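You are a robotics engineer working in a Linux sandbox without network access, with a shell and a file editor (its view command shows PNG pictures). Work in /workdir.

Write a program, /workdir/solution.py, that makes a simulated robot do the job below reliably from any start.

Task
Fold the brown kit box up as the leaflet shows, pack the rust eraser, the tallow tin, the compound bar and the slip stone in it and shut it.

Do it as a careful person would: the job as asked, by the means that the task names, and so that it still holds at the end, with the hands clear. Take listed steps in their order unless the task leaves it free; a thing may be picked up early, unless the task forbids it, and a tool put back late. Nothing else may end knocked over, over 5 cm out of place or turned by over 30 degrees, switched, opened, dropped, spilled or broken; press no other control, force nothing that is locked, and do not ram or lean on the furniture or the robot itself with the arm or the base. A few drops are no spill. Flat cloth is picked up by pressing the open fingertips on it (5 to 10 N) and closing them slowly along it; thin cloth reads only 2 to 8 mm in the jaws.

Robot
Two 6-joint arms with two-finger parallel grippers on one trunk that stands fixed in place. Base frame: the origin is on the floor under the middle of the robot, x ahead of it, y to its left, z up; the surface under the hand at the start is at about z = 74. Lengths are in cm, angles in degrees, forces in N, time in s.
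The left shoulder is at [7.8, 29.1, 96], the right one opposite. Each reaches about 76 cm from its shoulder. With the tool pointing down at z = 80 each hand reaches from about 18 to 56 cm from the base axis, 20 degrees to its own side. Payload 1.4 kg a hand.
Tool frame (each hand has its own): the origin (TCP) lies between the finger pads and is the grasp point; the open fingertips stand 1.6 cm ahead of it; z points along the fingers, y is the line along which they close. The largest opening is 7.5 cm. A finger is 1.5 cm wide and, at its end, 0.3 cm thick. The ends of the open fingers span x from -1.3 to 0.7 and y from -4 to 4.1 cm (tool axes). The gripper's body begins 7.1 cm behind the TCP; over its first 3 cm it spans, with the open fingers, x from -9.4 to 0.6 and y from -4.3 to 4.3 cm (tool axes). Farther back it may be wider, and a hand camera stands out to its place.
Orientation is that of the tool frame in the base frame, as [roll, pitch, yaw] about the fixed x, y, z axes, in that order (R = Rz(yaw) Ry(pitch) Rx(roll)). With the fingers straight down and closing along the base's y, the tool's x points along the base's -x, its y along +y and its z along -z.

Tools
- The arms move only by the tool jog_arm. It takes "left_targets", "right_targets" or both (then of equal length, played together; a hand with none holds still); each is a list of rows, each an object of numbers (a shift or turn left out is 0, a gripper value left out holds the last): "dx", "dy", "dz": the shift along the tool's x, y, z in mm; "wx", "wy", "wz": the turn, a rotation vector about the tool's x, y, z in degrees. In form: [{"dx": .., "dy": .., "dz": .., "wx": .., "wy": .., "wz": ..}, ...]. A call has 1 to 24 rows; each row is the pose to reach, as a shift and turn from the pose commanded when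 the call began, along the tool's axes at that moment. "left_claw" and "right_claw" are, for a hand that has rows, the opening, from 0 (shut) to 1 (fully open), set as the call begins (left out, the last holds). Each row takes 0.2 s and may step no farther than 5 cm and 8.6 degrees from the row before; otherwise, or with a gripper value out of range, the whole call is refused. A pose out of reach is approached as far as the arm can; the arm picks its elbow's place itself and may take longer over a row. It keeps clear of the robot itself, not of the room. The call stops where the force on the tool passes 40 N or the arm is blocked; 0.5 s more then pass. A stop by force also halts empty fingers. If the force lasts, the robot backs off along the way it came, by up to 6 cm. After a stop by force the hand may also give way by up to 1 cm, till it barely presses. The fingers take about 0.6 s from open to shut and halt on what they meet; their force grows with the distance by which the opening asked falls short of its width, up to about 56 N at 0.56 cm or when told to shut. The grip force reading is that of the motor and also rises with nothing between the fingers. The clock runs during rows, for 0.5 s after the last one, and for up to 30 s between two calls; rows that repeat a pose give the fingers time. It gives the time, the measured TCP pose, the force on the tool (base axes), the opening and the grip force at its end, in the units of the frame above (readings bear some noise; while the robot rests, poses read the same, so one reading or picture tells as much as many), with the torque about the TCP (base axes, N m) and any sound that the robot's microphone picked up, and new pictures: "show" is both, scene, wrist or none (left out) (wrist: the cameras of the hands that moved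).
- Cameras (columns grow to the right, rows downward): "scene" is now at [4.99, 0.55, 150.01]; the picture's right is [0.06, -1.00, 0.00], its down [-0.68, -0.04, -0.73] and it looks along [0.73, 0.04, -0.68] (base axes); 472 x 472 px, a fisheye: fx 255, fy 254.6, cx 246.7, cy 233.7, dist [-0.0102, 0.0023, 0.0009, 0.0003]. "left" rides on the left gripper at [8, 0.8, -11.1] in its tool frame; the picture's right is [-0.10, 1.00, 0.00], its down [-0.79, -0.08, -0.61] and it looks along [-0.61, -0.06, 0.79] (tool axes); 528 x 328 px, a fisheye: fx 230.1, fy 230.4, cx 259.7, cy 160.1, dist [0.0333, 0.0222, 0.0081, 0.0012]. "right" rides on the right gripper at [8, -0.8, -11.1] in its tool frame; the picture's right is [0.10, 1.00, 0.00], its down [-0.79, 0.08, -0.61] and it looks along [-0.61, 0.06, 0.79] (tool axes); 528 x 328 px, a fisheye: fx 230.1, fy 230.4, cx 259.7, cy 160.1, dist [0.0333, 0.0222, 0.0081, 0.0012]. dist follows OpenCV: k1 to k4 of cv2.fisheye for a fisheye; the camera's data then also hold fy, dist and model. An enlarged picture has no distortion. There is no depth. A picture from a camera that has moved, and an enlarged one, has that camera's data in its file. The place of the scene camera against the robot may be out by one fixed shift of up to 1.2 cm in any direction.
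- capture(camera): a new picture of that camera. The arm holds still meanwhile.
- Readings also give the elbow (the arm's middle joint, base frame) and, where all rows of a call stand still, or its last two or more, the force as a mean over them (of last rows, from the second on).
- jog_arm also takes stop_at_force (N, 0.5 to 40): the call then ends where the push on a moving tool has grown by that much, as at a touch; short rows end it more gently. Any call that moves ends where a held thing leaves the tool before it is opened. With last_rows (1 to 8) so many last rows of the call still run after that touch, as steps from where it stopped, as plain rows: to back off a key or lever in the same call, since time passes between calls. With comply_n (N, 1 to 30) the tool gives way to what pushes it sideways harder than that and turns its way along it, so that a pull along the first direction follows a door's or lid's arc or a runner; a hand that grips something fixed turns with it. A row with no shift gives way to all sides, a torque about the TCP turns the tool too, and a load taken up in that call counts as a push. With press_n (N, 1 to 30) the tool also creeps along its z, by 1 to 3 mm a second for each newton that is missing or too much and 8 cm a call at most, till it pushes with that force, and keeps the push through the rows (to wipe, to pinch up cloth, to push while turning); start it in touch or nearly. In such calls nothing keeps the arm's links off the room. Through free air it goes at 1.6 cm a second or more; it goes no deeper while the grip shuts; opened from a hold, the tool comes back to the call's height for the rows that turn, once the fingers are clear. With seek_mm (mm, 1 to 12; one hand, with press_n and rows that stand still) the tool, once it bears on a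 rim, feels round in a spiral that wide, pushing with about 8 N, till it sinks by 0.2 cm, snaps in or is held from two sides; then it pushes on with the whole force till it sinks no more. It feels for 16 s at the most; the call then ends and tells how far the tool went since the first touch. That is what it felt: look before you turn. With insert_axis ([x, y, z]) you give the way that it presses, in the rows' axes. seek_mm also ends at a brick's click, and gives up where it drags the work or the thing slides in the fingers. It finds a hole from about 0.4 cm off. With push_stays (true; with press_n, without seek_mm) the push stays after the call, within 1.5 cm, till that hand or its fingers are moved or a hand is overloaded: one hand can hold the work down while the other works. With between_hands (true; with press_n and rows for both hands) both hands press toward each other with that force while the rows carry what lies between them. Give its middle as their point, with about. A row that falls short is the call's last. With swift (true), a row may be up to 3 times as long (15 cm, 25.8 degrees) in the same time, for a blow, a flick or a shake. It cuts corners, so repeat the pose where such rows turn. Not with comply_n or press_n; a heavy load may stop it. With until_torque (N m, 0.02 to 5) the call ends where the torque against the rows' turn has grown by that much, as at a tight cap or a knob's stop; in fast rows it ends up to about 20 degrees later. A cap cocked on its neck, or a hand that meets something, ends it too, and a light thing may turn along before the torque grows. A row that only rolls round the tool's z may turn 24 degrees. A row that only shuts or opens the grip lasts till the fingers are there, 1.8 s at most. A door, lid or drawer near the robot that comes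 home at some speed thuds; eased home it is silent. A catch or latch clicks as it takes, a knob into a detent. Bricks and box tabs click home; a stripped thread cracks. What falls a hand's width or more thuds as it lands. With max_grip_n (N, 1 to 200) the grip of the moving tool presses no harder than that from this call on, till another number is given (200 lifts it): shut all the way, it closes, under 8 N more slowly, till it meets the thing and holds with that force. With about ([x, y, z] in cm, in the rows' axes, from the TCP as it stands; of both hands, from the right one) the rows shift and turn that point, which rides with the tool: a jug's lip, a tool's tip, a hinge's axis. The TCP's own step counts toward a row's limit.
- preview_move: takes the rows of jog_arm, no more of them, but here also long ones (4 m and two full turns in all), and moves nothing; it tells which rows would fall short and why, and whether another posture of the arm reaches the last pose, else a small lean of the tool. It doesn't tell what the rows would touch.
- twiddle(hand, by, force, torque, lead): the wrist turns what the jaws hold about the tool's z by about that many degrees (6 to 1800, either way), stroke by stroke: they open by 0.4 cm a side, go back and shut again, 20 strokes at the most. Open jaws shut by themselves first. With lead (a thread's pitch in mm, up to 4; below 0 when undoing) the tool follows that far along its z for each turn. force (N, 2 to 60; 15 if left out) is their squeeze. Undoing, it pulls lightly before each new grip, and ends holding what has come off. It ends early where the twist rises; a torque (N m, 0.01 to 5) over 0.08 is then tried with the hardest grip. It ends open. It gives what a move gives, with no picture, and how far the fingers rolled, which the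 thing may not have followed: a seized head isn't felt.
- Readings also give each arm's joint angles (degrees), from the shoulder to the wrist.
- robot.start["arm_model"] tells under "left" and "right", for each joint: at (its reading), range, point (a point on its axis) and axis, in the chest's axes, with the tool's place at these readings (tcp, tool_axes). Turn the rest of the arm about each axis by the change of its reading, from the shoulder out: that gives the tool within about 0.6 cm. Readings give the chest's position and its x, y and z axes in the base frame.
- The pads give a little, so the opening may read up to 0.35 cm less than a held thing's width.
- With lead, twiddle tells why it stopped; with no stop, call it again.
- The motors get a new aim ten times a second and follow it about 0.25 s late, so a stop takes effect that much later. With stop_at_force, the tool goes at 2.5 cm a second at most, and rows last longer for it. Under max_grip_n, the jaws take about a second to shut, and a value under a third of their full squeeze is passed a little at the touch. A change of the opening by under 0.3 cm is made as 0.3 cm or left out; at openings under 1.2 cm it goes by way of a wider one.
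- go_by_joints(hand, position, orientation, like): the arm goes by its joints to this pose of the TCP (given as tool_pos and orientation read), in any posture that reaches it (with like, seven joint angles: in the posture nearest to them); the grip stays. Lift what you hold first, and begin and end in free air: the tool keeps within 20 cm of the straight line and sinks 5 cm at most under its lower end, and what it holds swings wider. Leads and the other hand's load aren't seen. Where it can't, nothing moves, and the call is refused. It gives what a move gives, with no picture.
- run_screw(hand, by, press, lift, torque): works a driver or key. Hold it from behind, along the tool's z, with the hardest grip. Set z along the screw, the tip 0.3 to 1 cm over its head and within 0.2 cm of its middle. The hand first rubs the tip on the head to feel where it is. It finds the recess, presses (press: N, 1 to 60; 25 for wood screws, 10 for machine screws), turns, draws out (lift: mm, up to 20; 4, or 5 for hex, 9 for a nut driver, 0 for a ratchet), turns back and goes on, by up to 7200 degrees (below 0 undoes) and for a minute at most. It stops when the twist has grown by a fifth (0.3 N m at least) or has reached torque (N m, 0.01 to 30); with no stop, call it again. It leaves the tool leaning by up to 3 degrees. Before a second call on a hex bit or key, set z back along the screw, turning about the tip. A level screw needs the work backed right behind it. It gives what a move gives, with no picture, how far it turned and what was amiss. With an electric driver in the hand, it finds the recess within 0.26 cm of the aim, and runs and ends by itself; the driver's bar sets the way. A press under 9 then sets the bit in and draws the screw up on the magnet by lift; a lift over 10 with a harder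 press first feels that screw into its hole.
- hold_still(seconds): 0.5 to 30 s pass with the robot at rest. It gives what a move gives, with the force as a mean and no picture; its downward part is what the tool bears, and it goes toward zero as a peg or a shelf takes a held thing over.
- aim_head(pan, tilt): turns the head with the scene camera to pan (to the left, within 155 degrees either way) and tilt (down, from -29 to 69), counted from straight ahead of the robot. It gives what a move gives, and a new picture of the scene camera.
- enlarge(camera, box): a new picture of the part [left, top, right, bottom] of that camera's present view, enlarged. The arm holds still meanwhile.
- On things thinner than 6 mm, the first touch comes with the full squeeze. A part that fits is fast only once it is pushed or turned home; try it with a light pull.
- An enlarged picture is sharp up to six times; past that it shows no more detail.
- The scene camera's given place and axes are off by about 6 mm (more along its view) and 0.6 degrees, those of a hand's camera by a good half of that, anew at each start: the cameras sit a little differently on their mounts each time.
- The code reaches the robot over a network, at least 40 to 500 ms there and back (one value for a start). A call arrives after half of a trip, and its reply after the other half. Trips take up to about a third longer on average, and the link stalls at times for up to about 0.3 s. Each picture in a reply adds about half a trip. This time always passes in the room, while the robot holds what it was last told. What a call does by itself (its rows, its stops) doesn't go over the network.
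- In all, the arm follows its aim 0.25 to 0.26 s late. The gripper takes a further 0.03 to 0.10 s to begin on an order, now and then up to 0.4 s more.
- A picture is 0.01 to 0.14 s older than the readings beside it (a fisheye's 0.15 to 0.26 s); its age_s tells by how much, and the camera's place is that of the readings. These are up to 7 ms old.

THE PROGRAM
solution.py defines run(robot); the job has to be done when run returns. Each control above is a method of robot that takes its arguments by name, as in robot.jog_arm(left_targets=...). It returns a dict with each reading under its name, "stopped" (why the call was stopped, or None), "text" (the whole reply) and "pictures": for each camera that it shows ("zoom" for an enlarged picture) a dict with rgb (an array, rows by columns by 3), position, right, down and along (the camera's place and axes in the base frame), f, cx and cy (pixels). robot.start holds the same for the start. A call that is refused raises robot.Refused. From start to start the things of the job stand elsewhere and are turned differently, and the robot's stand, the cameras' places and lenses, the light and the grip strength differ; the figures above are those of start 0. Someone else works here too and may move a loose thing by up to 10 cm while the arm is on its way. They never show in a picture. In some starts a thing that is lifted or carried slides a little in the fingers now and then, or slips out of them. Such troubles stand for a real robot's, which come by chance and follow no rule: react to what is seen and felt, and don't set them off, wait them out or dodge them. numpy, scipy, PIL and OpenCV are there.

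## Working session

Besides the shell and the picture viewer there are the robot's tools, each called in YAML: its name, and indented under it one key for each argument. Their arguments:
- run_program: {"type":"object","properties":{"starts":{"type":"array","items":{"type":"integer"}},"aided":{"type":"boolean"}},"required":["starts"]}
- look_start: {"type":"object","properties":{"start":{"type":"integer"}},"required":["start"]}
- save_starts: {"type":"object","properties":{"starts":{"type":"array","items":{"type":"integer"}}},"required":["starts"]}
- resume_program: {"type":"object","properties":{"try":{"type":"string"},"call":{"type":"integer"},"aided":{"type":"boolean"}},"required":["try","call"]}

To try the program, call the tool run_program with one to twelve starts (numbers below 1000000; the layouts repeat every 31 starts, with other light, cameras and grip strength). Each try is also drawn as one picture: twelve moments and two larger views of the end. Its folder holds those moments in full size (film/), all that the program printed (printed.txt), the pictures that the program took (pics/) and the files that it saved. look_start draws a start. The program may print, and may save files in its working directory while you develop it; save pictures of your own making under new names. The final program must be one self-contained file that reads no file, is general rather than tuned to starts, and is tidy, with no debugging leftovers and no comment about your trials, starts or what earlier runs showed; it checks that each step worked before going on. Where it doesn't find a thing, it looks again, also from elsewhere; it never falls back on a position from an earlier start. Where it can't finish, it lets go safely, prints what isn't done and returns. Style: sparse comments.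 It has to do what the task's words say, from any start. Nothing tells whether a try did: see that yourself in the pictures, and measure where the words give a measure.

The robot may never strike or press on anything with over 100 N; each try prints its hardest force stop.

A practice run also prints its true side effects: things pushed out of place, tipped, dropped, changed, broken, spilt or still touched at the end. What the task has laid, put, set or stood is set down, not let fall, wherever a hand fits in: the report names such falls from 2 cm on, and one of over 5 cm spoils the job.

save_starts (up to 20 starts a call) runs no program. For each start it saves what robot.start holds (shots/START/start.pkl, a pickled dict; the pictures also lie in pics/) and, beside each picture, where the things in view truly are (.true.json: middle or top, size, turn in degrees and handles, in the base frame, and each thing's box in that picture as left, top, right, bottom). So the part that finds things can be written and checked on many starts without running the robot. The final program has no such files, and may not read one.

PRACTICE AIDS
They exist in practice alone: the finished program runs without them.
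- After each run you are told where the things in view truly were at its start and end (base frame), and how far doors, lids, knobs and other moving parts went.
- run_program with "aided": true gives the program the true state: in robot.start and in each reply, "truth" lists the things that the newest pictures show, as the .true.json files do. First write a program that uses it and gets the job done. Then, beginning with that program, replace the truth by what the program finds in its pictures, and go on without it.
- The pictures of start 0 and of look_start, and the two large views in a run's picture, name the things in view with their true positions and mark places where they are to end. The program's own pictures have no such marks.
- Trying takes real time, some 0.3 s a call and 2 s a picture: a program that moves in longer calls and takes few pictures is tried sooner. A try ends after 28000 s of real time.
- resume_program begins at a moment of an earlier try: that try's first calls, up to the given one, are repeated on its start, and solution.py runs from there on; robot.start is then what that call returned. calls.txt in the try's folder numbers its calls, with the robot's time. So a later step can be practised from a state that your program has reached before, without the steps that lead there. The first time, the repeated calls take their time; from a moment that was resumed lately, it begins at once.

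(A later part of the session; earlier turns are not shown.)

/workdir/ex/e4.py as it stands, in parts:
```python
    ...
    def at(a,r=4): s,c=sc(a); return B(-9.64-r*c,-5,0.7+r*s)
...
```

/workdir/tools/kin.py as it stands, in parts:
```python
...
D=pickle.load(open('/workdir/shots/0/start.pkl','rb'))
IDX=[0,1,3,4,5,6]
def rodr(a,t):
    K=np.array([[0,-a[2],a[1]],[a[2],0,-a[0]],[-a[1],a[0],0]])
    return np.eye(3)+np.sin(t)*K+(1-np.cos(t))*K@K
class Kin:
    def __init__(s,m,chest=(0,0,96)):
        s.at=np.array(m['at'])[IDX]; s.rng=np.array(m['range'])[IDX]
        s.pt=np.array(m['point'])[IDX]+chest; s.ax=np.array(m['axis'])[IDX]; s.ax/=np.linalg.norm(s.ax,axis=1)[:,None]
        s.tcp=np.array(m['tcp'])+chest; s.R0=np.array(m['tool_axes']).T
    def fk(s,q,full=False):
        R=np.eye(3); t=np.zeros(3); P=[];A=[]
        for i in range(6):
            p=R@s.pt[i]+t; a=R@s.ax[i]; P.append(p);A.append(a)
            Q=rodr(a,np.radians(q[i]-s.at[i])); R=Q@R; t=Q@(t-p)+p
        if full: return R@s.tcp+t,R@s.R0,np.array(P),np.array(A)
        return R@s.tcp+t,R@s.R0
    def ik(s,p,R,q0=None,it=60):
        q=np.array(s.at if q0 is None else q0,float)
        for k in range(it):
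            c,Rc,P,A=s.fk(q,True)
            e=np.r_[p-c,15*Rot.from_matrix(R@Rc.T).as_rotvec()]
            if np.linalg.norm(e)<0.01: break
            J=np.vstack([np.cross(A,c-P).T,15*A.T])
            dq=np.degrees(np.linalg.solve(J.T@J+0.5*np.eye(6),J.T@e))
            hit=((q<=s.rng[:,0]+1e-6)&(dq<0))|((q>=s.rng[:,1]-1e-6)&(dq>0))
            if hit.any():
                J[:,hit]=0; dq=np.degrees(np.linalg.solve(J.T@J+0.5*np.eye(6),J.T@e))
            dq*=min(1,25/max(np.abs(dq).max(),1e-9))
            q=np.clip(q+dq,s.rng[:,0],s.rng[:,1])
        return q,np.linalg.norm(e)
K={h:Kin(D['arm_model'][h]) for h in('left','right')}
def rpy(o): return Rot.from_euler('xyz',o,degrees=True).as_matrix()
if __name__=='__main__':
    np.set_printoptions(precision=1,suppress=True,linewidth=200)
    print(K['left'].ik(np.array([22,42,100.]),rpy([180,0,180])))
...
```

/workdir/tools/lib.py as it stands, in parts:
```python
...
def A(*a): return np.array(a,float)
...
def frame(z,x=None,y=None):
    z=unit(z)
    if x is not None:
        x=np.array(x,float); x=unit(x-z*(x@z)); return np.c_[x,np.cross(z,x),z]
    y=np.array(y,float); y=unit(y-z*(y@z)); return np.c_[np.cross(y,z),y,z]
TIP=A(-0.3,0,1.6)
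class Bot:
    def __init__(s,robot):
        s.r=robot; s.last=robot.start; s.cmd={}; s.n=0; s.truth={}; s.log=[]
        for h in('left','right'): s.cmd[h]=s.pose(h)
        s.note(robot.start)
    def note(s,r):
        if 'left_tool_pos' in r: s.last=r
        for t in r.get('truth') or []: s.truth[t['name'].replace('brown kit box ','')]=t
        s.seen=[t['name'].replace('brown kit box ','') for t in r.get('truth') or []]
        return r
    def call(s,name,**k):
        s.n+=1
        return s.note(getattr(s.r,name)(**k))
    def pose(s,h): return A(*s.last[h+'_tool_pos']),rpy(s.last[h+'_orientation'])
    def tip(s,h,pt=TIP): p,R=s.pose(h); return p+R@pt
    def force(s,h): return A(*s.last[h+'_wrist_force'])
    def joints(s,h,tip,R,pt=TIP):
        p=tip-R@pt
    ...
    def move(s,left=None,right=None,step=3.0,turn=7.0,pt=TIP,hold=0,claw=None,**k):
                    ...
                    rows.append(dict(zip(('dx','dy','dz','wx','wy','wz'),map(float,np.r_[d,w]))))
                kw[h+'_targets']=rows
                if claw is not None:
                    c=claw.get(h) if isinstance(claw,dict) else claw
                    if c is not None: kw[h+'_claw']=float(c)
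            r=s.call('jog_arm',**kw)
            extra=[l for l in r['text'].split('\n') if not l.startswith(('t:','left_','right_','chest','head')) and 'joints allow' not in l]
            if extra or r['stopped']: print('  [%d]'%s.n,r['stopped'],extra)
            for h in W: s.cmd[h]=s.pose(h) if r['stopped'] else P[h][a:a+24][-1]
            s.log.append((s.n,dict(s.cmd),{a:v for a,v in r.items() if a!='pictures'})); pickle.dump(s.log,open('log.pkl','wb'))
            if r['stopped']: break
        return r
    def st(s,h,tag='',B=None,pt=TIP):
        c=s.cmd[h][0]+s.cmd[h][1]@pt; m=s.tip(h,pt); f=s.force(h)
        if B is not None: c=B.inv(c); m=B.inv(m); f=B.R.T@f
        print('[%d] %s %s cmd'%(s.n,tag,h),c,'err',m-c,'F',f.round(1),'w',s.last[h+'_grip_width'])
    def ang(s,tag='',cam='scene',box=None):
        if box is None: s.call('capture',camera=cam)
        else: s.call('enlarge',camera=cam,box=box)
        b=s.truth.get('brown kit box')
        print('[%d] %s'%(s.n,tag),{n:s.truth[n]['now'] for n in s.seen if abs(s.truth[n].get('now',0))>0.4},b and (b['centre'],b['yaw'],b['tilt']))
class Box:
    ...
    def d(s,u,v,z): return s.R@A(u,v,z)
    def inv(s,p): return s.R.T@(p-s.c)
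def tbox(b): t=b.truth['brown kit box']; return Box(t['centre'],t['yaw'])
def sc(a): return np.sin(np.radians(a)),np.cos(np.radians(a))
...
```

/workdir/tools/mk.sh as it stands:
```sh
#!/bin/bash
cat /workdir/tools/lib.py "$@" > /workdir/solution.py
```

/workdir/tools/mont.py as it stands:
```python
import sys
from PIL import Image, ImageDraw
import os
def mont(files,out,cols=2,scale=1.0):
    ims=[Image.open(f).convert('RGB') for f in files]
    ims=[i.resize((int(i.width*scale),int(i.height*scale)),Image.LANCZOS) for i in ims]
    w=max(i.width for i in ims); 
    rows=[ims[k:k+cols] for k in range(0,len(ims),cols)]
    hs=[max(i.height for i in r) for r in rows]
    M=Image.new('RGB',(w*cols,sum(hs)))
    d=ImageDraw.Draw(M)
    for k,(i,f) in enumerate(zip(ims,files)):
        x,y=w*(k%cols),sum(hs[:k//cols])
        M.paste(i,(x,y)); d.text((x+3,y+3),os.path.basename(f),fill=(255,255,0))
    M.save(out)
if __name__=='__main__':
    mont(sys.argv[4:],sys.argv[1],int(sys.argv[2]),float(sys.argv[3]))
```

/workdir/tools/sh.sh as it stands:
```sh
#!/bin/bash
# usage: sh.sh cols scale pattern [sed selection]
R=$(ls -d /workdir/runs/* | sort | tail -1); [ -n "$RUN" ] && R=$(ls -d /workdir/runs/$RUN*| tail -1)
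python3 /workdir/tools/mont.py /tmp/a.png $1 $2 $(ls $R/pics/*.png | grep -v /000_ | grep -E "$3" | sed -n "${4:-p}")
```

```bash
cd /workdir; python3 - <<'E'
s=open('tools/lib.py').read()
kin='''
IDX=[0,1,3,4,5,6]
KP=np.radians(A(80,80,80,10,10,10))*100   # N cm per degree
FR=A(45,55,80,10,10,7)
def rodr(a,t):
    K=np.array([[0,-a[2],a[1]],[a[2],0,-a[0]],[-a[1],a[0],0]])
    return np.eye(3)+np.sin(t)*K+(1-np.cos(t))*K@K
class Kin:
    def __init__(s,m,chest=(0,0,96)):
        s.at=np.array(m['at'])[IDX]; s.rng=np.array(m['range'])[IDX]
        s.pt=np.array(m['point'])[IDX]+chest; s.ax=np.array(m['axis'])[IDX]; s.ax/=np.linalg.norm(s.ax,axis=1)[:,None]
        s.tcp=np.array(m['tcp'])+chest; s.R0=Rot.from_matrix(np.array(m['tool_axes']).T).as_matrix()
    def fk(s,q,full=False):
        R=np.eye(3); t=np.zeros(3); P=[];X=[]
        for i in range(6):
            p=R@s.pt[i]+t; a=R@s.ax[i]; P.append(p);X.append(a)
            Q=rodr(a,np.radians(q[i]-s.at[i])); R=Q@R; t=Q@(t-p)+p
        if full: return R@s.tcp+t,R@s.R0,np.array(P),np.array(X)
        return R@s.tcp+t,R@s.R0
    def ik(s,p,R,q0=None,it=60):
        q=np.array(s.at if q0 is None else q0,float)
        for k in range(it):
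            c,Rc,P,X=s.fk(q,True)
            e=np.r_[p-c,15*Rot.from_matrix(R@Rc.T).as_rotvec()]
            if np.linalg.norm(e)<0.003: break
            J=np.vstack([np.cross(X,c-P).T,15*X.T])
            dq=np.degrees(np.linalg.solve(J.T@J+0.5*np.eye(6),J.T@e))
            hit=((q<=s.rng[:,0]+1e-6)&(dq<0))|((q>=s.rng[:,1]-1e-6)&(dq>0))
            if hit.any():
                J[:,hit]=0; dq=np.degrees(np.linalg.solve(J.T@J+0.5*np.eye(6),J.T@e))
            dq*=min(1,25/max(np.abs(dq).max(),1e-9))
            q=np.clip(q+dq,s.rng[:,0],s.rng[:,1])
        return q,np.linalg.norm(e)
'''
s=s.replace("TIP=A(-0.3,0,1.6)\n","TIP=A(-0.3,0,1.6)\n"+kin)
s=s.replace("        s.note(robot.start)\n","        s.note(robot.start); s.K={h:Kin(robot.start['arm_model'][h],robot.start['chest position']) for h in s.cmd}\n")
s=s.replace("    def force(s,h): return A(*s.last[h+'_wrist_force'])\n",'''    def q(s,h): return np.array(s.last[h+'_joint angles'])[IDX]
    def force(s,h,pt=TIP):
        K=s.K[h]; p,R=s.pose(h); q,_=K.ik(p,R,s.q(h)); qc,_=K.ik(*s.cmd[h],q); _,_,P,X=K.fk(q,True)
        J=np.cross(X,p+R@pt-P)
        return np.linalg.lstsq(J/FR[:,None],(qc-q)*KP/FR,rcond=None)[0]
    def push(s,h,tip,R,F,pt=TIP):
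        K=s.K[h]; q,e=K.ik(tip-R@pt,R,s.q(h)); _,_,P,X=K.fk(q,True)
        if e>0.05: print('  ik short',h,e,q)
        p,R=K.fk(q+np.cross(X,tip-P)@F/KP)
        return p+R@pt,R
''')
s=s.replace("f=s.force(h)","f=s.force(h,pt)").replace("print('[%d] %s %s cmd'%(s.n,tag,h),c,'err',m-c,","print('[%d] %s %s at'%(s.n,tag,h),m,'err',m-c,")
s=s.replace("s.pose(h) if r['stopped'] else","s.pose(h) if r['stopped'] or h+' hand out of reach' in r['text'] else")
open('tools/lib.py','w').write(s)
E
cat > ex/e5.py <<'E'
def run(robot):
    b=Bot(robot); B=tbox(b)
    b.call('aim_head',pan=0,tilt=62); Z=[180,160,320,300]
    RL=frame(B.d(0.3,-0.6,-1),x=B.d(-0.2,1,0))
    RR=frame(B.d(-0.2,0.1,-1),x=B.d(0,-1,0))
    sg=np.sign(RR[:,1]@B.d(1,0,0)); pt=TIP+A(0,3.75*sg,0)
    b.move(left=[(B(1,2,8),RL)],claw=0)
    b.move(left=[(B(1,2,1),RL),b.push('left',B(1,2,0.8),RL,A(0,0,-14))],step=1); b.st('left','',B)
    b.move(right=[(B(16,-4,8),RR)],claw=1,pt=pt)
    b.move(right=[(B(16,-4,2),RR),b.push('right',B(16,-4,0.5),RR,A(0,0,-3),pt)],pt=pt,step=1); b.st('right','',B,pt)
    z=B.inv(b.tip('right',pt))[2]
    b.ang('down',cam='right')
    for fu,fz in ((3,-1.5),(5,-1.5),(7,-1),(7,0),(7,1),(7,2),(7,3),(7,4)):
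        b.move(right=[b.push('right',B(15.2,-4,z),RR,B.d(-fu,0,fz),pt)],pt=pt,step=0.4); b.st('right',(fu,fz),B,pt); b.ang(cam='right',box=[140,80,260,160])
    b.st('left','',B)
    b.ang(box=Z)
    b.move(right=[(B(16,-5,z+3),RR)],pt=pt,step=1);b.ang('rel',cam='right')
E
tools/mk.sh ex/e5.py
```

```text
(no output)
```

run_program:
  starts: [23]
  aided: true

```text
start 23: the program ran to its end; ended at 35 s after 25 calls; force stops 0; side effects: care box is still touched; picture: runs/012_start23/film.png
truly, at the start (base frame, cm): brown kit box middle [31.2, 0.9, 74.1], turned 0.0 degrees; rust eraser middle [47.7, 39.1, 75.0], turned 89.0 degrees; brown kit box inside top [31.2, 1.1, 74.3], turned 0.0 degrees; tallow tin middle [30.3, -30.5, 75.0], turned 103.0 degrees; compound bar middle [40.0, 46.4, 75.0], turned -150.0 degrees; slip stone middle [49.5, -24.9, 74.9], turned 87.0 degrees; brown kit box front wall middle [31.1, -10.5, 74.1], turned to -0.0 degrees (shut 90.0, open 0.0); brown kit box wall top middle [31.1, -13.6, 74.1], turned to -0.0 degrees (shut 90.0, open 0.0); brown kit box lid middle [31.3, 23.2, 74.1], turned to 0.0 degrees (shut 90.0, open 0.0); brown kit box inner wall middle [31.0, -16.7, 74.1], turned to -0.0 degrees (shut 90.0, open 0.0); brown kit box back wall middle [31.3, 12.3, 74.1], turned to -0.0 degrees (shut 90.0, open 0.0); brown kit box right lid wing middle [42.7, 23.5, 74.1], turned to 0.0 degrees (shut 90.0, open 0.0); brown kit box right front ear middle [43.5, -10.4, 74.1], turned to -0.0 degrees (shut 90.0, open 0.0); brown kit box lid flap middle [31.4, 33.7, 74.1], turned to 0.0 degrees (shut 90.0, open 0.0); brown kit box left front ear middle [18.7, -10.3, 74.1], turned to -0.0 degrees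 (shut 90.0, open 0.0); brown kit box left lid wing middle [20.0, 23.7, 74.1], turned to 0.0 degrees (shut 90.0, open 0.0)
truly, at the end (base frame, cm): brown kit box middle [31.0, 0.8, 74.1], turned -1.0 degrees; rust eraser middle [47.7, 39.1, 75.0], turned 89.0 degrees; brown kit box inside top [31.0, 1.0, 74.3], turned -1.0 degrees; tallow tin middle [30.3, -30.5, 75.0], turned 103.0 degrees; compound bar middle [40.0, 46.4, 75.0], turned -150.0 degrees; slip stone middle [49.5, -24.9, 74.9], turned 87.0 degrees; brown kit box right front ear middle [43.2, -10.7, 74.2], turned to -0.0 degrees (shut 90.0, open 0.0); brown kit box back wall middle [31.2, 12.2, 74.1], turned to 0.1 degrees (shut 90.0, open 0.0); brown kit box right side middle [43.4, 0.6, 74.2], turned to 0.4 degrees (shut 90.0, open 0.0); brown kit box left side middle [18.6, 1.1, 74.2], turned to 0.1 degrees (shut 90.0, open 0.0); brown kit box left back ear middle [18.8, 12.3, 74.2], turned to 0.0 degrees (shut 90.0, open 0.0); brown kit box front wall middle [30.8, -10.6, 74.1], turned to -0.0 degrees (shut 90.0, open 0.0); brown kit box right back ear middle [43.6, 11.8, 74.2], turned to 0.0 degrees (shut 90.0, open 0.0); brown kit box wall top middle [30.7, -13.7, 74.2], turned to -0.0 degrees (shut 90.0, open 0.0); brown kit box inner wall middle [30.6, -16.7, 74.2], turned to -0.0 degrees (shut 90.0, open 0.0); brown kit box lid middle [31.5, 23.1, 74.2], turned to -0.1 degrees (shut 90.0, open 0.0)
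truly, parts that move: brown kit box front wall turns from 90 (shut) to 0 (open) degrees: -0 at the start, -0 to -0 on the way, -0 at the end; brown kit box wall top turns from 90 (shut) to 0 (open) degrees: -0 at the start, -0 to -0 on the way, -0 at the end; brown kit box lid turns from 90 (shut) to 0 (open) degrees: 0 at the start, -0.1 to 0 on the way, -0.1 at the end; brown kit box inner wall turns from 90 (shut) to 0 (open) degrees: -0 at the start, -0 to -0 on the way, -0 at the end; brown kit box back wall turns from 90 (shut) to 0 (open) degrees: -0 at the start, -0 to 0.1 on the way, 0.1 at the end; brown kit box right lid wing turns from 90 (shut) to 0 (open) degrees: 0 at the start, 0 to 0 on the way, 0 at the end; brown kit box right front ear turns from 90 (shut) to 0 (open) degrees: -0 at the start, -0 to -0 on the way, -0 at the end; brown kit box lid flap turns from 90 (shut) to 0 (open) degrees: 0 at the start, 0 to 0 on the way, 0 at the end
[3]  left at [0.3  2.84 0.49] err [ 4.34 -4.36  3.74] F [  1.7  -2.3 -17.9] w 0.0
[5]  right at [15.69 -4.16  0.41] err [0.15 0.03 0.95] F [ 0.2  0.1 -3.1] w 7.5
[6] down {} ([31.2, 0.9, 74.1], 0.0, 0)
[7] (3, -1.5) right at [15.05 -4.    0.47] err [2.51 0.5  0.9 ] F [-2.8 -0.2 -1.9] w 7.5
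[8]  {} ([31.2, 0.9, 74.1], 0.0, 0)
[9] (5, -1.5) right at [14.96 -3.9   0.47] err [4.02 0.88 1.  ] F [-4.6 -0.3 -1.8] w 7.5
[10]  {} ([31.2, 0.9, 74.1], 0.0, 0)
[11] (7, -1) right at [14.86 -3.88  0.44] err [5.43 1.17 0.83] F [-6.4 -0.3 -1.2] w 7.5
[12]  {} ([31.2, 0.9, 74.1], 0.0, 0)
[13] (7, 0) right at [14.88 -3.9   0.48] err [5.31 1.08 0.57] F [-6.3 -0.2 -0.1] w 7.5
[14]  {} ([31.1, 0.9, 74.1], -1.0, 0)
[15] (7, 1) right at [14.82 -3.98  0.54] err [5.1  0.93 0.33] F [-6.3 -0.1  0.5] w 7.5
[16]  {} ([31.1, 0.9, 74.1], -1.0, 0)
[17] (7, 2) right at [14.79 -4.02  0.61] err [4.92 0.81 0.09] F [-6.3 -0.1  1.2] w 7.5
[18]  {'right side': 1.0} ([31.1, 0.9, 74.1], -1.0, 0)
[19] (7, 3) right at [14.73 -4.09  0.66] err [ 4.71  0.68 -0.16] F [-6.   0.1  2.1] w 7.5
[20]  {'right side': 2.2} ([31.0, 0.8, 74.1], -1.0, 0)
[21] (7, 4) right at [14.69 -4.18  0.98] err [ 4.52  0.53 -0.15] F [-5.7  0.3  2.2] w 7.5
[22]  {'right side': 5.5} ([31.0, 0.8, 74.1], -1.0, 0)
[22]  left at [0.18 2.77 0.47] err [ 4.22 -4.43  3.72] F [  1.9  -2.2 -17.8] w 0.0
[23]  {'right side': 5.5} ([31.0, 0.8, 74.1], -1.0, 0)
[25] rel {} ([31.0, 0.8, 74.1], -1.0, 0)
```

```bash
cd /workdir; cat > ex/e6.py <<'E'
def run(robot):
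    b=Bot(robot); B=tbox(b)
    b.call('aim_head',pan=0,tilt=62); Z=[180,160,320,300]
    RL=frame(B.d(0.3,-0.7,-1),x=B.d(-0.2,1,0))
    RR=frame(B.d(-0.2,0.2,-1),x=B.d(0,-1,0))
    sg=np.sign(RR[:,1]@B.d(1,0,0)); pt=TIP+A(0,3.75*sg,0)
    b.move(left=[(B(0,5,8),RL)],claw=0)
    b.move(left=[(B(0,5,1),RL),b.push('left',B(0,5,0.6),RL,A(0,0,-12))],step=1); b.st('left','',B)
    v=-5
    b.move(right=[(B(16,v,8),RR)],claw=1,pt=pt)
    b.move(right=[(B(16,v,2),RR),b.push('right',B(16,v,0.5),RR,A(0,0,-3),pt)],pt=pt,step=1); b.st('right','',B,pt)
    z=B.inv(b.tip('right',pt))[2]
    b.move(right=[b.push('right',B(15.2,v,z),RR,B.d(-6,0,-1.5),pt)],pt=pt,step=0.6); b.st('right','',B,pt)
    u=B.inv(b.tip('right',pt))[0]
    for a,f in ((3,6),(10,6),(20,5),(30,3),(45,2)):
        s,c=sc(a)
        b.move(right=[b.push('right',B(u-5.5+5.5*c,v,z+5.5*s*(1-a/200)),RR,B.d(-f,0,2.5*(1-a/60)),pt)],pt=pt,step=0.3); b.st('right',a,B,pt); b.ang(cam='right')
    b.move(right=[(B(16.5,v,z+2),RR)],pt=pt,step=1);b.ang('rel',cam='right')
    b.move(right=[(B(17,v,z+8),RR)],pt=pt)
    RR=frame(B.d(-0.2,0.4,-1),x=B.d(0,-1,0))
    b.move(right=[(B(16.5,v,z+8),RR)],claw=0)
    b.move(right=[(B(16.5,v,z+0.3),RR)],step=1)
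    def at(a,r=3.8): s,c=sc(a); return B(9.9+r*c,v,z+r*s)
    for top in (60,90,110,130,150):
        b.move(right=[(B(14,v,z+0.3),RR)]+[(at(a),RR) for a in range(20,top+1,10)],step=0.7); b.st('right',top,B); b.ang(top,cam='right')
        b.move(right=[(at(a),RR) for a in range(top,9,-10)]+[(B(16,v,z+0.3),RR)],step=1); b.ang('rel',cam='right')
    b.call('hold_still',seconds=20); b.ang('later',cam='right'); b.ang(box=Z)
E
tools/mk.sh ex/e6.py
```

```text
(no output)
```

run_program:
  starts: [23]
  aided: true

```text
start 23: the program ran to its end; ended at 102 s after 44 calls; force stops 0; side effects: care box is still touched; picture: runs/013_start23/film.png
truly, at the start (base frame, cm): brown kit box middle [31.2, 0.9, 74.1], turned 0.0 degrees; rust eraser middle [47.7, 39.1, 75.0], turned 89.0 degrees; brown kit box inside top [31.2, 1.1, 74.3], turned 0.0 degrees; tallow tin middle [30.3, -30.5, 75.0], turned 103.0 degrees; compound bar middle [40.0, 46.4, 75.0], turned -150.0 degrees; slip stone middle [49.5, -24.9, 74.9], turned 87.0 degrees; brown kit box front wall middle [31.1, -10.5, 74.1], turned to -0.0 degrees (shut 90.0, open 0.0); brown kit box wall top middle [31.1, -13.6, 74.1], turned to -0.0 degrees (shut 90.0, open 0.0); brown kit box lid middle [31.3, 23.2, 74.1], turned to 0.0 degrees (shut 90.0, open 0.0); brown kit box inner wall middle [31.0, -16.7, 74.1], turned to -0.0 degrees (shut 90.0, open 0.0); brown kit box back wall middle [31.3, 12.3, 74.1], turned to -0.0 degrees (shut 90.0, open 0.0); brown kit box right lid wing middle [42.7, 23.5, 74.1], turned to 0.0 degrees (shut 90.0, open 0.0); brown kit box right front ear middle [43.5, -10.4, 74.1], turned to -0.0 degrees (shut 90.0, open 0.0); brown kit box lid flap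 middle [31.4, 33.7, 74.1], turned to 0.0 degrees (shut 90.0, open 0.0); brown kit box left front ear middle [18.7, -10.3, 74.1], turned to -0.0 degrees (shut 90.0, open 0.0); brown kit box left lid wing middle [20.0, 23.7, 74.1], turned to 0.0 degrees (shut 90.0, open 0.0)
truly, at the end (base frame, cm): brown kit box middle [30.6, 0.5, 74.1], turned -3.0 degrees; rust eraser middle [47.7, 39.1, 75.0], turned 89.0 degrees; brown kit box inside top [30.6, 0.7, 74.3], turned -3.0 degrees; tallow tin middle [30.3, -30.5, 75.0], turned 103.0 degrees; compound bar middle [40.0, 46.4, 75.0], turned -150.0 degrees; slip stone middle [49.5, -24.9, 74.9], turned 87.0 degrees; brown kit box back wall middle [31.3, 11.9, 74.1], turned to 0.1 degrees (shut 90.0, open 0.0); brown kit box right side middle [43.0, -0.2, 74.2], turned to 0.2 degrees (shut 90.0, open 0.0); brown kit box right front ear middle [42.3, -11.5, 74.2], turned to -0.0 degrees (shut 90.0, open 0.0); brown kit box left back ear middle [18.9, 12.5, 74.2], turned to 0.1 degrees (shut 90.0, open 0.0); brown kit box left side middle [18.2, 1.3, 74.2], turned to 0.1 degrees (shut 90.0, open 0.0); brown kit box right back ear middle [43.6, 11.0, 74.2], turned to 0.1 degrees (shut 90.0, open 0.0); brown kit box lid middle [31.9, 22.8, 74.2], turned to -0.1 degrees (shut 90.0, open 0.0); brown kit box front wall middle [29.9, -10.9, 74.2], turned to -0.0 degrees (shut 90.0, open 0.0); brown kit box left lid wing middle [20.6, 23.9, 74.2], turned to 0.0 degrees (shut 90.0, open 0.0); leaflet middle [64.9, 1.2, 87.3], turned -84.0 degrees
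truly, parts that move: brown kit box front wall turns from 90 (shut) to 0 (open) degrees: -0 at the start, -0 to -0 on the way, -0 at the end; brown kit box wall top turns from 90 (shut) to 0 (open) degrees: -0 at the start, -0 to -0 on the way, -0 at the end; brown kit box lid turns from 90 (shut) to 0 (open) degrees: 0 at the start, -0.1 to 0 on the way, -0.1 at the end; brown kit box inner wall turns from 90 (shut) to 0 (open) degrees: -0 at the start, -0 to -0 on the way, -0 at the end; brown kit box back wall turns from 90 (shut) to 0 (open) degrees: -0 at the start, -0 to 0.1 on the way, 0.1 at the end; brown kit box right lid wing turns from 90 (shut) to 0 (open) degrees: 0 at the start, 0 to 0 on the way, 0 at the end; brown kit box right front ear turns from 90 (shut) to 0 (open) degrees: -0 at the start, -0 to -0 on the way, -0 at the end; brown kit box lid flap turns from 90 (shut) to 0 (open) degrees: 0 at the start, 0 to 0 on the way, 0 at the end
[3]  left at [-0.69  5.69  0.47] err [ 3.74 -3.54  3.28] F [  2.8  -4.1 -19.3] w 0.0
[5]  right at [15.74 -5.06  0.5 ] err [0.28 0.25 1.02] F [ 0.3  0.1 -3.3] w 7.48
[6]  right at [14.93 -4.85  0.54] err [5.04 1.2  1.09] F [-5.5 -0.2 -1.6] w 7.5
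[7] 3 right at [14.42 -5.45  0.82] err [ 4.11  0.18 -0.06] F [-5.2  0.8  2.1] w 7.5
[8]  {'right side': 2.2} ([30.8, 0.7, 74.1], -2.0, 0)
[9] 10 right at [14.07 -5.82  1.11] err [ 3.87 -0.16 -0.32] F [-5.5  0.9  2.2] w 7.5
[10]  {'right side': 5.5} ([30.6, 0.6, 74.1], -3.0, 0)
[11] 20 right at [11.06 -5.84  1.76] err [ 0.32 -0.3  -0.4 ] F [-0.4  0.5  1.8] w 7.5
[12]  {} ([30.6, 0.6, 74.1], -3.0, 0)
[13] 30 right at [11.8  -5.33  2.56] err [-0.12 -0.03 -0.29] F [0.3 0.  1.3] w 7.5
[14]  {} ([30.6, 0.6, 74.1], -3.0, 0)
[15] 45 right at [11.66 -5.41  3.18] err [-0.11 -0.19 -0.26] F [0.2 0.2 1. ] w 7.5
[16]  {} ([30.6, 0.6, 74.1], -3.0, 0)
[18] rel {} ([30.6, 0.6, 74.1], -3.0, 0)
[22] 60 right at [11.88 -5.22  3.51] err [ 0.08 -0.22 -0.28] F [0.2 0.2 1.2] w 0.0
[23] 60 {} ([30.6, 0.6, 74.1], -3.0, 0)
[25] rel {} ([30.6, 0.6, 74.1], -3.0, 0)
[26] 90 right at [10.01 -5.25  4.08] err [ 0.11 -0.25 -0.22] F [0.  0.2 0.8] w 0.0
[27] 90 {} ([30.6, 0.6, 74.1], -3.0, 0)
[29] rel {} ([30.6, 0.6, 74.1], -3.0, 0)
[30] 110 right at [ 8.59 -5.23  3.84] err [-0.01 -0.23 -0.23] F [0.  0.2 0.8] w 0.0
[31] 110 {} ([30.6, 0.6, 74.1], -3.0, 0)
[33] rel {} ([30.6, 0.6, 74.1], -3.0, 0)
[34] 130 right at [ 7.52 -5.2   3.24] err [ 0.07 -0.2  -0.17] F [0.1 0.3 0.8] w 0.0
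[35] 130 {} ([30.6, 0.5, 74.1], -3.0, 0)
[37] rel {} ([30.6, 0.5, 74.1], -3.0, 0)
[38] 150 right at [ 6.65 -5.26  2.17] err [ 0.04 -0.26 -0.23] F [0.1 0.3 0.9] w 0.0
[39] 150 {} ([30.6, 0.5, 74.1], -3.0, 0)
[41] rel {} ([30.6, 0.5, 74.1], -3.0, 0)
[43] later {} ([30.6, 0.5, 74.1], -3.0, 0)
[44]  {} ([30.6, 0.5, 74.1], -3.0, 0)
```

```bash
cd /workdir; RUN=012 tools/sh.sh 4 0.9 zoom '1p;3p;6,8p' ; cp /tmp/a.png /tmp/b.png;  RUN=013 tools/sh.sh 3 1 right '1,3p'
```

```text
(no output)
```

View /tmp/b.png

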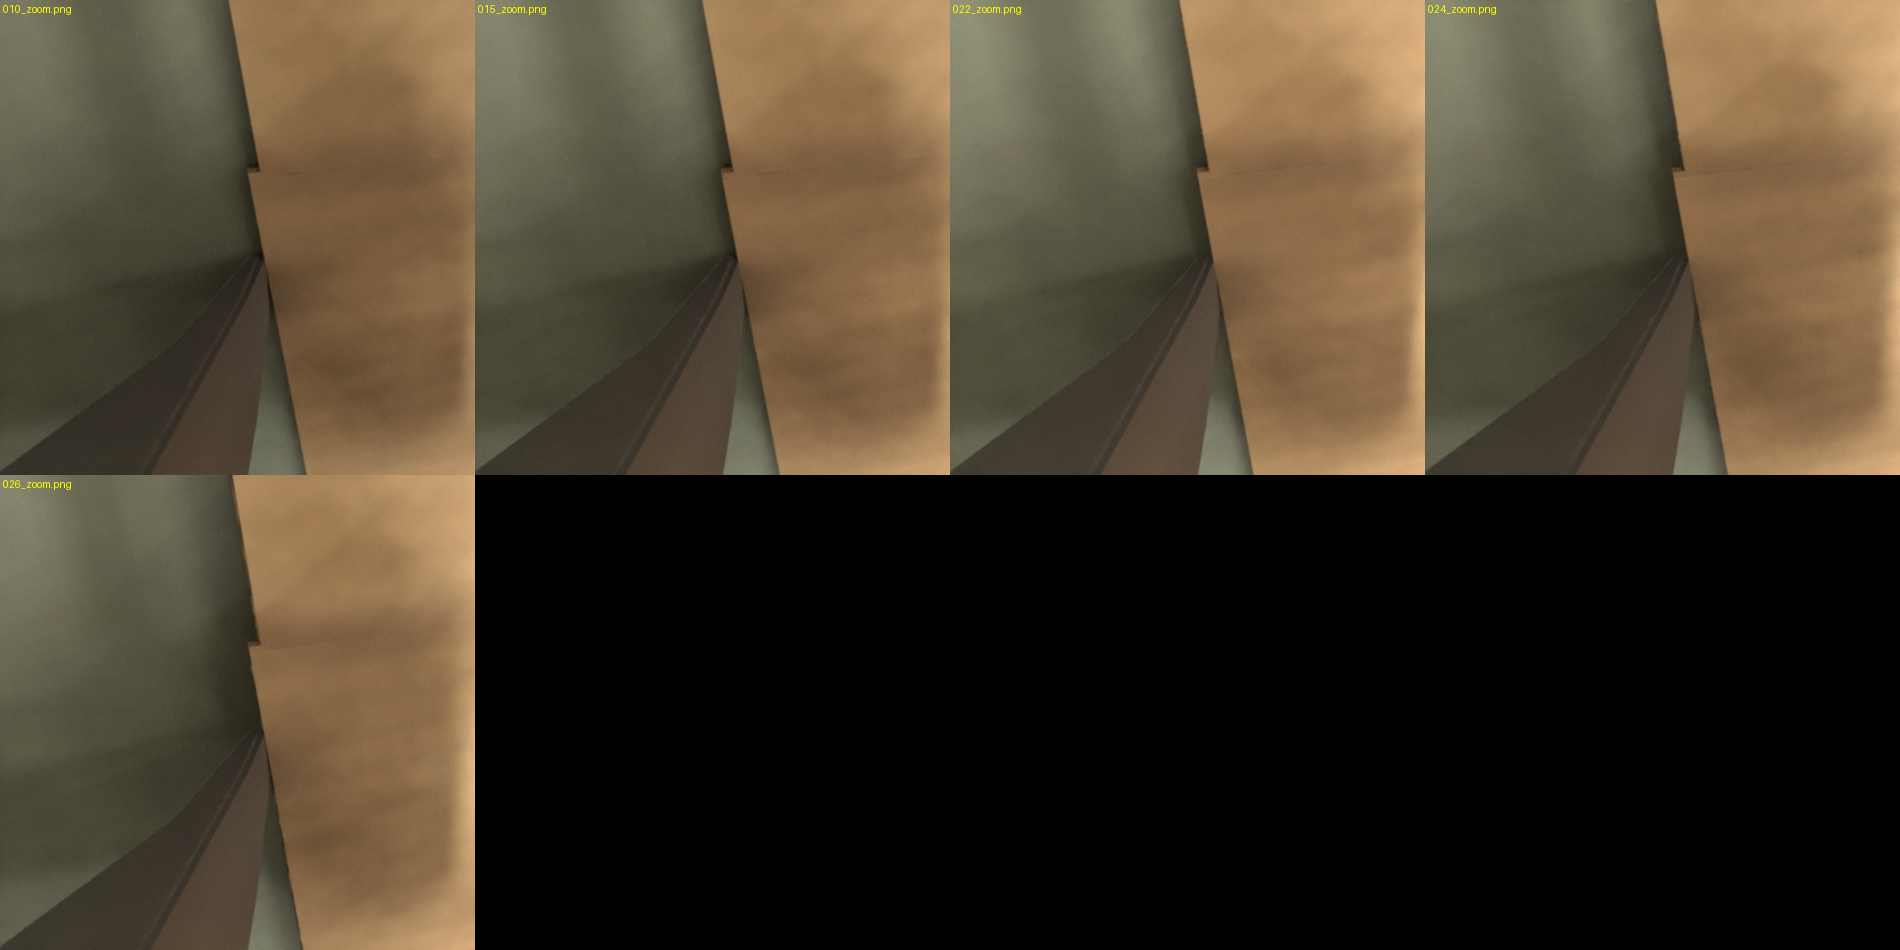

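```bash
cd /workdir; cat >> tools/lib.py <<'E'
def hold(b,h,p,R,F,pt=TIP,claw=0):
    b.move(**{h:[(p+A(0,0,6),R)]},claw=claw,pt=pt)
    b.move(**{h:[(p+A(0,0,1.5),R),b.push(h,p+A(0,0,0.4),R,A(0,0,-3),pt)]},step=1,pt=pt)
    t=b.tip(h,pt)
    b.move(**{h:[b.push(h,t,R,A(0,0,-F),pt)]},step=1.5,pt=pt)
    return t
E
cat > ex/e7.py <<'E'
def run(robot):
    b=Bot(robot); B=tbox(b)
    b.call('aim_head',pan=0,tilt=62); Z=[180,160,320,300]
    RL=frame(B.d(0.3,-0.7,-1),x=B.d(-0.2,1,0))
    hold(b,'left',B(-2,0,0.3),RL,20); b.st('left','',B)
    v=0
    for lean,side,fz,fu in ((0.1,0.1,1.5,5),(0.4,0.1,1.5,5),(0.2,0.1,8,10),(0.4,0.3,6,10),(0.2,0.3,1.5,8)):
        print('trial',lean,side,fz,fu)
        B=tbox(b)
        RR=frame(B.d(-lean,side,-1),x=B.d(0,-1,0))
        sg=np.sign(RR[:,1]@B.d(1,0,0)); pt=TIP+A(0,3.75*sg,0)
        hold(b,'right',B(16,v,0),RR,2,pt,1)
        z=B.inv(b.tip('right',pt))[2]
        b.move(right=[b.push('right',B(15.1,v,z),RR,B.d(-3,0,-1.5),pt)],pt=pt,step=0.6)
        t=b.tip('right',pt)
        b.move(right=[b.push('right',t,RR,B.d(-fu,0,-fz),pt)],pt=pt,step=1); b.st('right','',B,pt)
        u=B.inv(b.tip('right',pt))[0]; v=B.inv(b.tip('right',pt))[1]
        W=[]
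        for a in (0,5,10,15,20,25,30):
            s,c=sc(a); f=min(fu,7)
            W.append(b.push('right',B(u-5.5+5.5*c,v,z+5.5*s),RR,B.d(-f*c-1.2*s,0,-f*s+1.2*c+1.0),pt))
        b.move(right=W,pt=pt,step=1); b.st('right',a,B,pt); b.ang(cam='right')
        b.move(right=[(b.tip('right',pt),RR),(B(17,0,3),RR)],pt=pt,step=1.5);b.ang('rel',cam='right'); v=0
        if b.truth['right side']['now']>3: break
E
tools/mk.sh ex/e7.py
```

```text
(no output)
```

run_program:
  starts: [23]
  aided: true

```text
start 23: the program ran to its end; ended at 82 s after 49 calls; force stops 1, the hardest at 40 N; side effects: care box is still touched; picture: runs/014_start23/film.png
truly, at the start (base frame, cm): brown kit box middle [31.2, 0.9, 74.1], turned 0.0 degrees; rust eraser middle [47.7, 39.1, 75.0], turned 89.0 degrees; brown kit box inside top [31.2, 1.1, 74.3], turned 0.0 degrees; tallow tin middle [30.3, -30.5, 75.0], turned 103.0 degrees; compound bar middle [40.0, 46.4, 75.0], turned -150.0 degrees; slip stone middle [49.5, -24.9, 74.9], turned 87.0 degrees; brown kit box front wall middle [31.1, -10.5, 74.1], turned to -0.0 degrees (shut 90.0, open 0.0); brown kit box wall top middle [31.1, -13.6, 74.1], turned to -0.0 degrees (shut 90.0, open 0.0); brown kit box lid middle [31.3, 23.2, 74.1], turned to 0.0 degrees (shut 90.0, open 0.0); brown kit box inner wall middle [31.0, -16.7, 74.1], turned to -0.0 degrees (shut 90.0, open 0.0); brown kit box back wall middle [31.3, 12.3, 74.1], turned to -0.0 degrees (shut 90.0, open 0.0); brown kit box right lid wing middle [42.7, 23.5, 74.1], turned to 0.0 degrees (shut 90.0, open 0.0); brown kit box right front ear middle [43.5, -10.4, 74.1], turned to -0.0 degrees (shut 90.0, open 0.0); brown kit box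 lid flap middle [31.4, 33.7, 74.1], turned to 0.0 degrees (shut 90.0, open 0.0); brown kit box left front ear middle [18.7, -10.3, 74.1], turned to -0.0 degrees (shut 90.0, open 0.0); brown kit box left lid wing middle [20.0, 23.7, 74.1], turned to 0.0 degrees (shut 90.0, open 0.0)
truly, at the end (base frame, cm): brown kit box middle [28.3, 0.5, 74.1], turned -7.0 degrees; rust eraser middle [47.7, 39.1, 75.0], turned 89.0 degrees; brown kit box inside top [28.3, 0.6, 74.3], turned -7.0 degrees; tallow tin middle [30.3, -30.5, 75.0], turned 103.0 degrees; compound bar middle [40.0, 46.4, 75.0], turned -150.0 degrees; slip stone middle [49.5, -24.9, 74.9], turned 87.0 degrees; brown kit box right side middle [40.6, -1.0, 74.2], turned to 0.0 degrees (shut 90.0, open 0.0); brown kit box back wall middle [29.6, 11.8, 74.1], turned to 0.0 degrees (shut 90.0, open 0.0); brown kit box left side middle [15.9, 1.9, 74.2], turned to 0.1 degrees (shut 90.0, open 0.0); brown kit box right front ear middle [39.2, -12.2, 74.2], turned to 0.1 degrees (shut 90.0, open 0.0); brown kit box right back ear middle [41.9, 10.1, 74.2], turned to 0.1 degrees (shut 90.0, open 0.0); brown kit box front wall middle [26.9, -10.9, 74.2], turned to 0.1 degrees (shut 90.0, open 0.0); brown kit box left back ear middle [17.3, 13.1, 74.2], turned to 0.1 degrees (shut 90.0, open 0.0); brown kit box wall top middle [26.5, -14.0, 74.2], turned to 0.0 degrees (shut 90.0, open 0.0); brown kit box left front ear middle [14.6, -9.2, 74.2], turned to 0.0 degrees (shut 90.0, open 0.0); brown kit box inner wall middle [26.2, -17.0, 74.2], turned to 0.0 degrees (shut 90.0, open 0.0)
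truly, parts that move: brown kit box front wall turns from 90 (shut) to 0 (open) degrees: -0 at the start, -0 to 0.1 on the way, 0.1 at the end; brown kit box wall top turns from 90 (shut) to 0 (open) degrees: -0 at the start, -0 to -0 on the way, 0 at the end; brown kit box lid turns from 90 (shut) to 0 (open) degrees: 0 at the start, 0 to 0 on the way, -0 at the end; brown kit box inner wall turns from 90 (shut) to 0 (open) degrees: -0 at the start, -0 to -0 on the way, 0 at the end; brown kit box back wall turns from 90 (shut) to 0 (open) degrees: -0 at the start, -0 to -0 on the way, 0 at the end; brown kit box right lid wing turns from 90 (shut) to 0 (open) degrees: 0 at the start, 0 to 0 on the way, 0 at the end; brown kit box right front ear turns from 90 (shut) to 0 (open) degrees: -0 at the start, -0 to 0.1 on the way, 0.1 at the end; brown kit box lid flap turns from 90 (shut) to 0 (open) degrees: 0 at the start, 0 to 0 on the way, 0 at the end
)
  [30] None ['right hand out of reach, approached as far as the arm can: row 8 (row 8: joint 4 at its end (1 is at the shoulder); short by 1.5 cm and 0.0 degrees)', 'stops so far: 1, the hardest at 40 N']
[31] rel {} ([30.8, 0.8, 74.1], -1.0, 0)
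trial 0.4 0.3 6 10
  [32] None ['right hand out of reach, approached as far as the arm can: row 1 (row 1: joint 4 at its end (1 is at the shoulder); short by 0.8 cm and 3.0 degrees)', 'stops so far: 1, the hardest at 40 N']
  ik short right 1.9197200139681794 [ 33.71  79.22  25.49  83.26  64.9  -53.98]
  [33] None ['right hand out of reach, approached as far as the arm can: row 2 (row 2: joint 4 at its end (1 is at the shoulder); short by 0.5 cm and 4.0 degrees)', 'stops so far: 1, the hardest at 40 N']
  ik short right 2.713733296388389 [ 34.24  76.49  27.    78.75  64.82 -53.16]
  [34] None ['stops so far: 1, the hardest at 40 N']
  ik short right 0.16379197349469232 [ 34.27  80.96  19.17  88.    64.81 -53.48]
  [35] None ['right hand out of reach, approached as far as the arm can: row 4 (row 4: joint 4 at its end (1 is at the shoulder); short by 0.4 cm and 2.0 degrees)', 'stops so far: 1, the hardest at 40 N']
  [36] None ['right hand out of reach, approached as far as the arm can: row 5 (row 5: joint 4 at its end (1 is at the shoulder); short by 0.6 cm and 2.0 degrees)', 'stops so far: 1, the hardest at 40 N']
[36]  right at [ 8.9  -2.69  0.56] err [0. 0. 0.] F [0. 0. 0.] w 7.5
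  [37] None ['stops so far: 1, the hardest at 40 N']
[37] 30 right at [ 1.78 -4.66  5.19] err [-1.19 -0.78  0.98] F [ 2.2  1.5 -2. ] w 7.5
[38]  {} ([30.8, 0.8, 74.1], -1.0, 0)
  [39] None ['right hand out of reach, approached as far as the arm can: row 1 (row 1: the arm would meet the other arm; short by 1.0 cm and 5.0 degrees)', 'stops so far: 1, the hardest at 40 N']
[40] rel {} ([30.8, 0.8, 74.1], -1.0, 0)
trial 0.2 0.3 1.5 8
  [41] None ['stops so far: 1, the hardest at 40 N']
  [42] None ['stops so far: 1, the hardest at 40 N']
  [43] None ['stops so far: 1, the hardest at 40 N']
  [44] None ['stops so far: 1, the hardest at 40 N']
  [45] None ['stops so far: 1, the hardest at 40 N']
[45]  right at [13.6  -0.63  0.64] err [5.63 0.85 1.19] F [-6.7  0.4 -2.6] w 7.5
  [46] None ['stops so far: 1, the hardest at 40 N']
[46] 30 right at [ 7.57 -1.97  2.37] err [ 0.38 -0.11 -0.06] F [-0.7  0.2  0.1] w 7.5
[47]  {} ([28.2, 0.4, 74.1], -7.0, 0)
  [48] None ['stops so far: 1, the hardest at 40 N']
[49] rel {} ([28.3, 0.5, 74.1], -7.0, 0)
```

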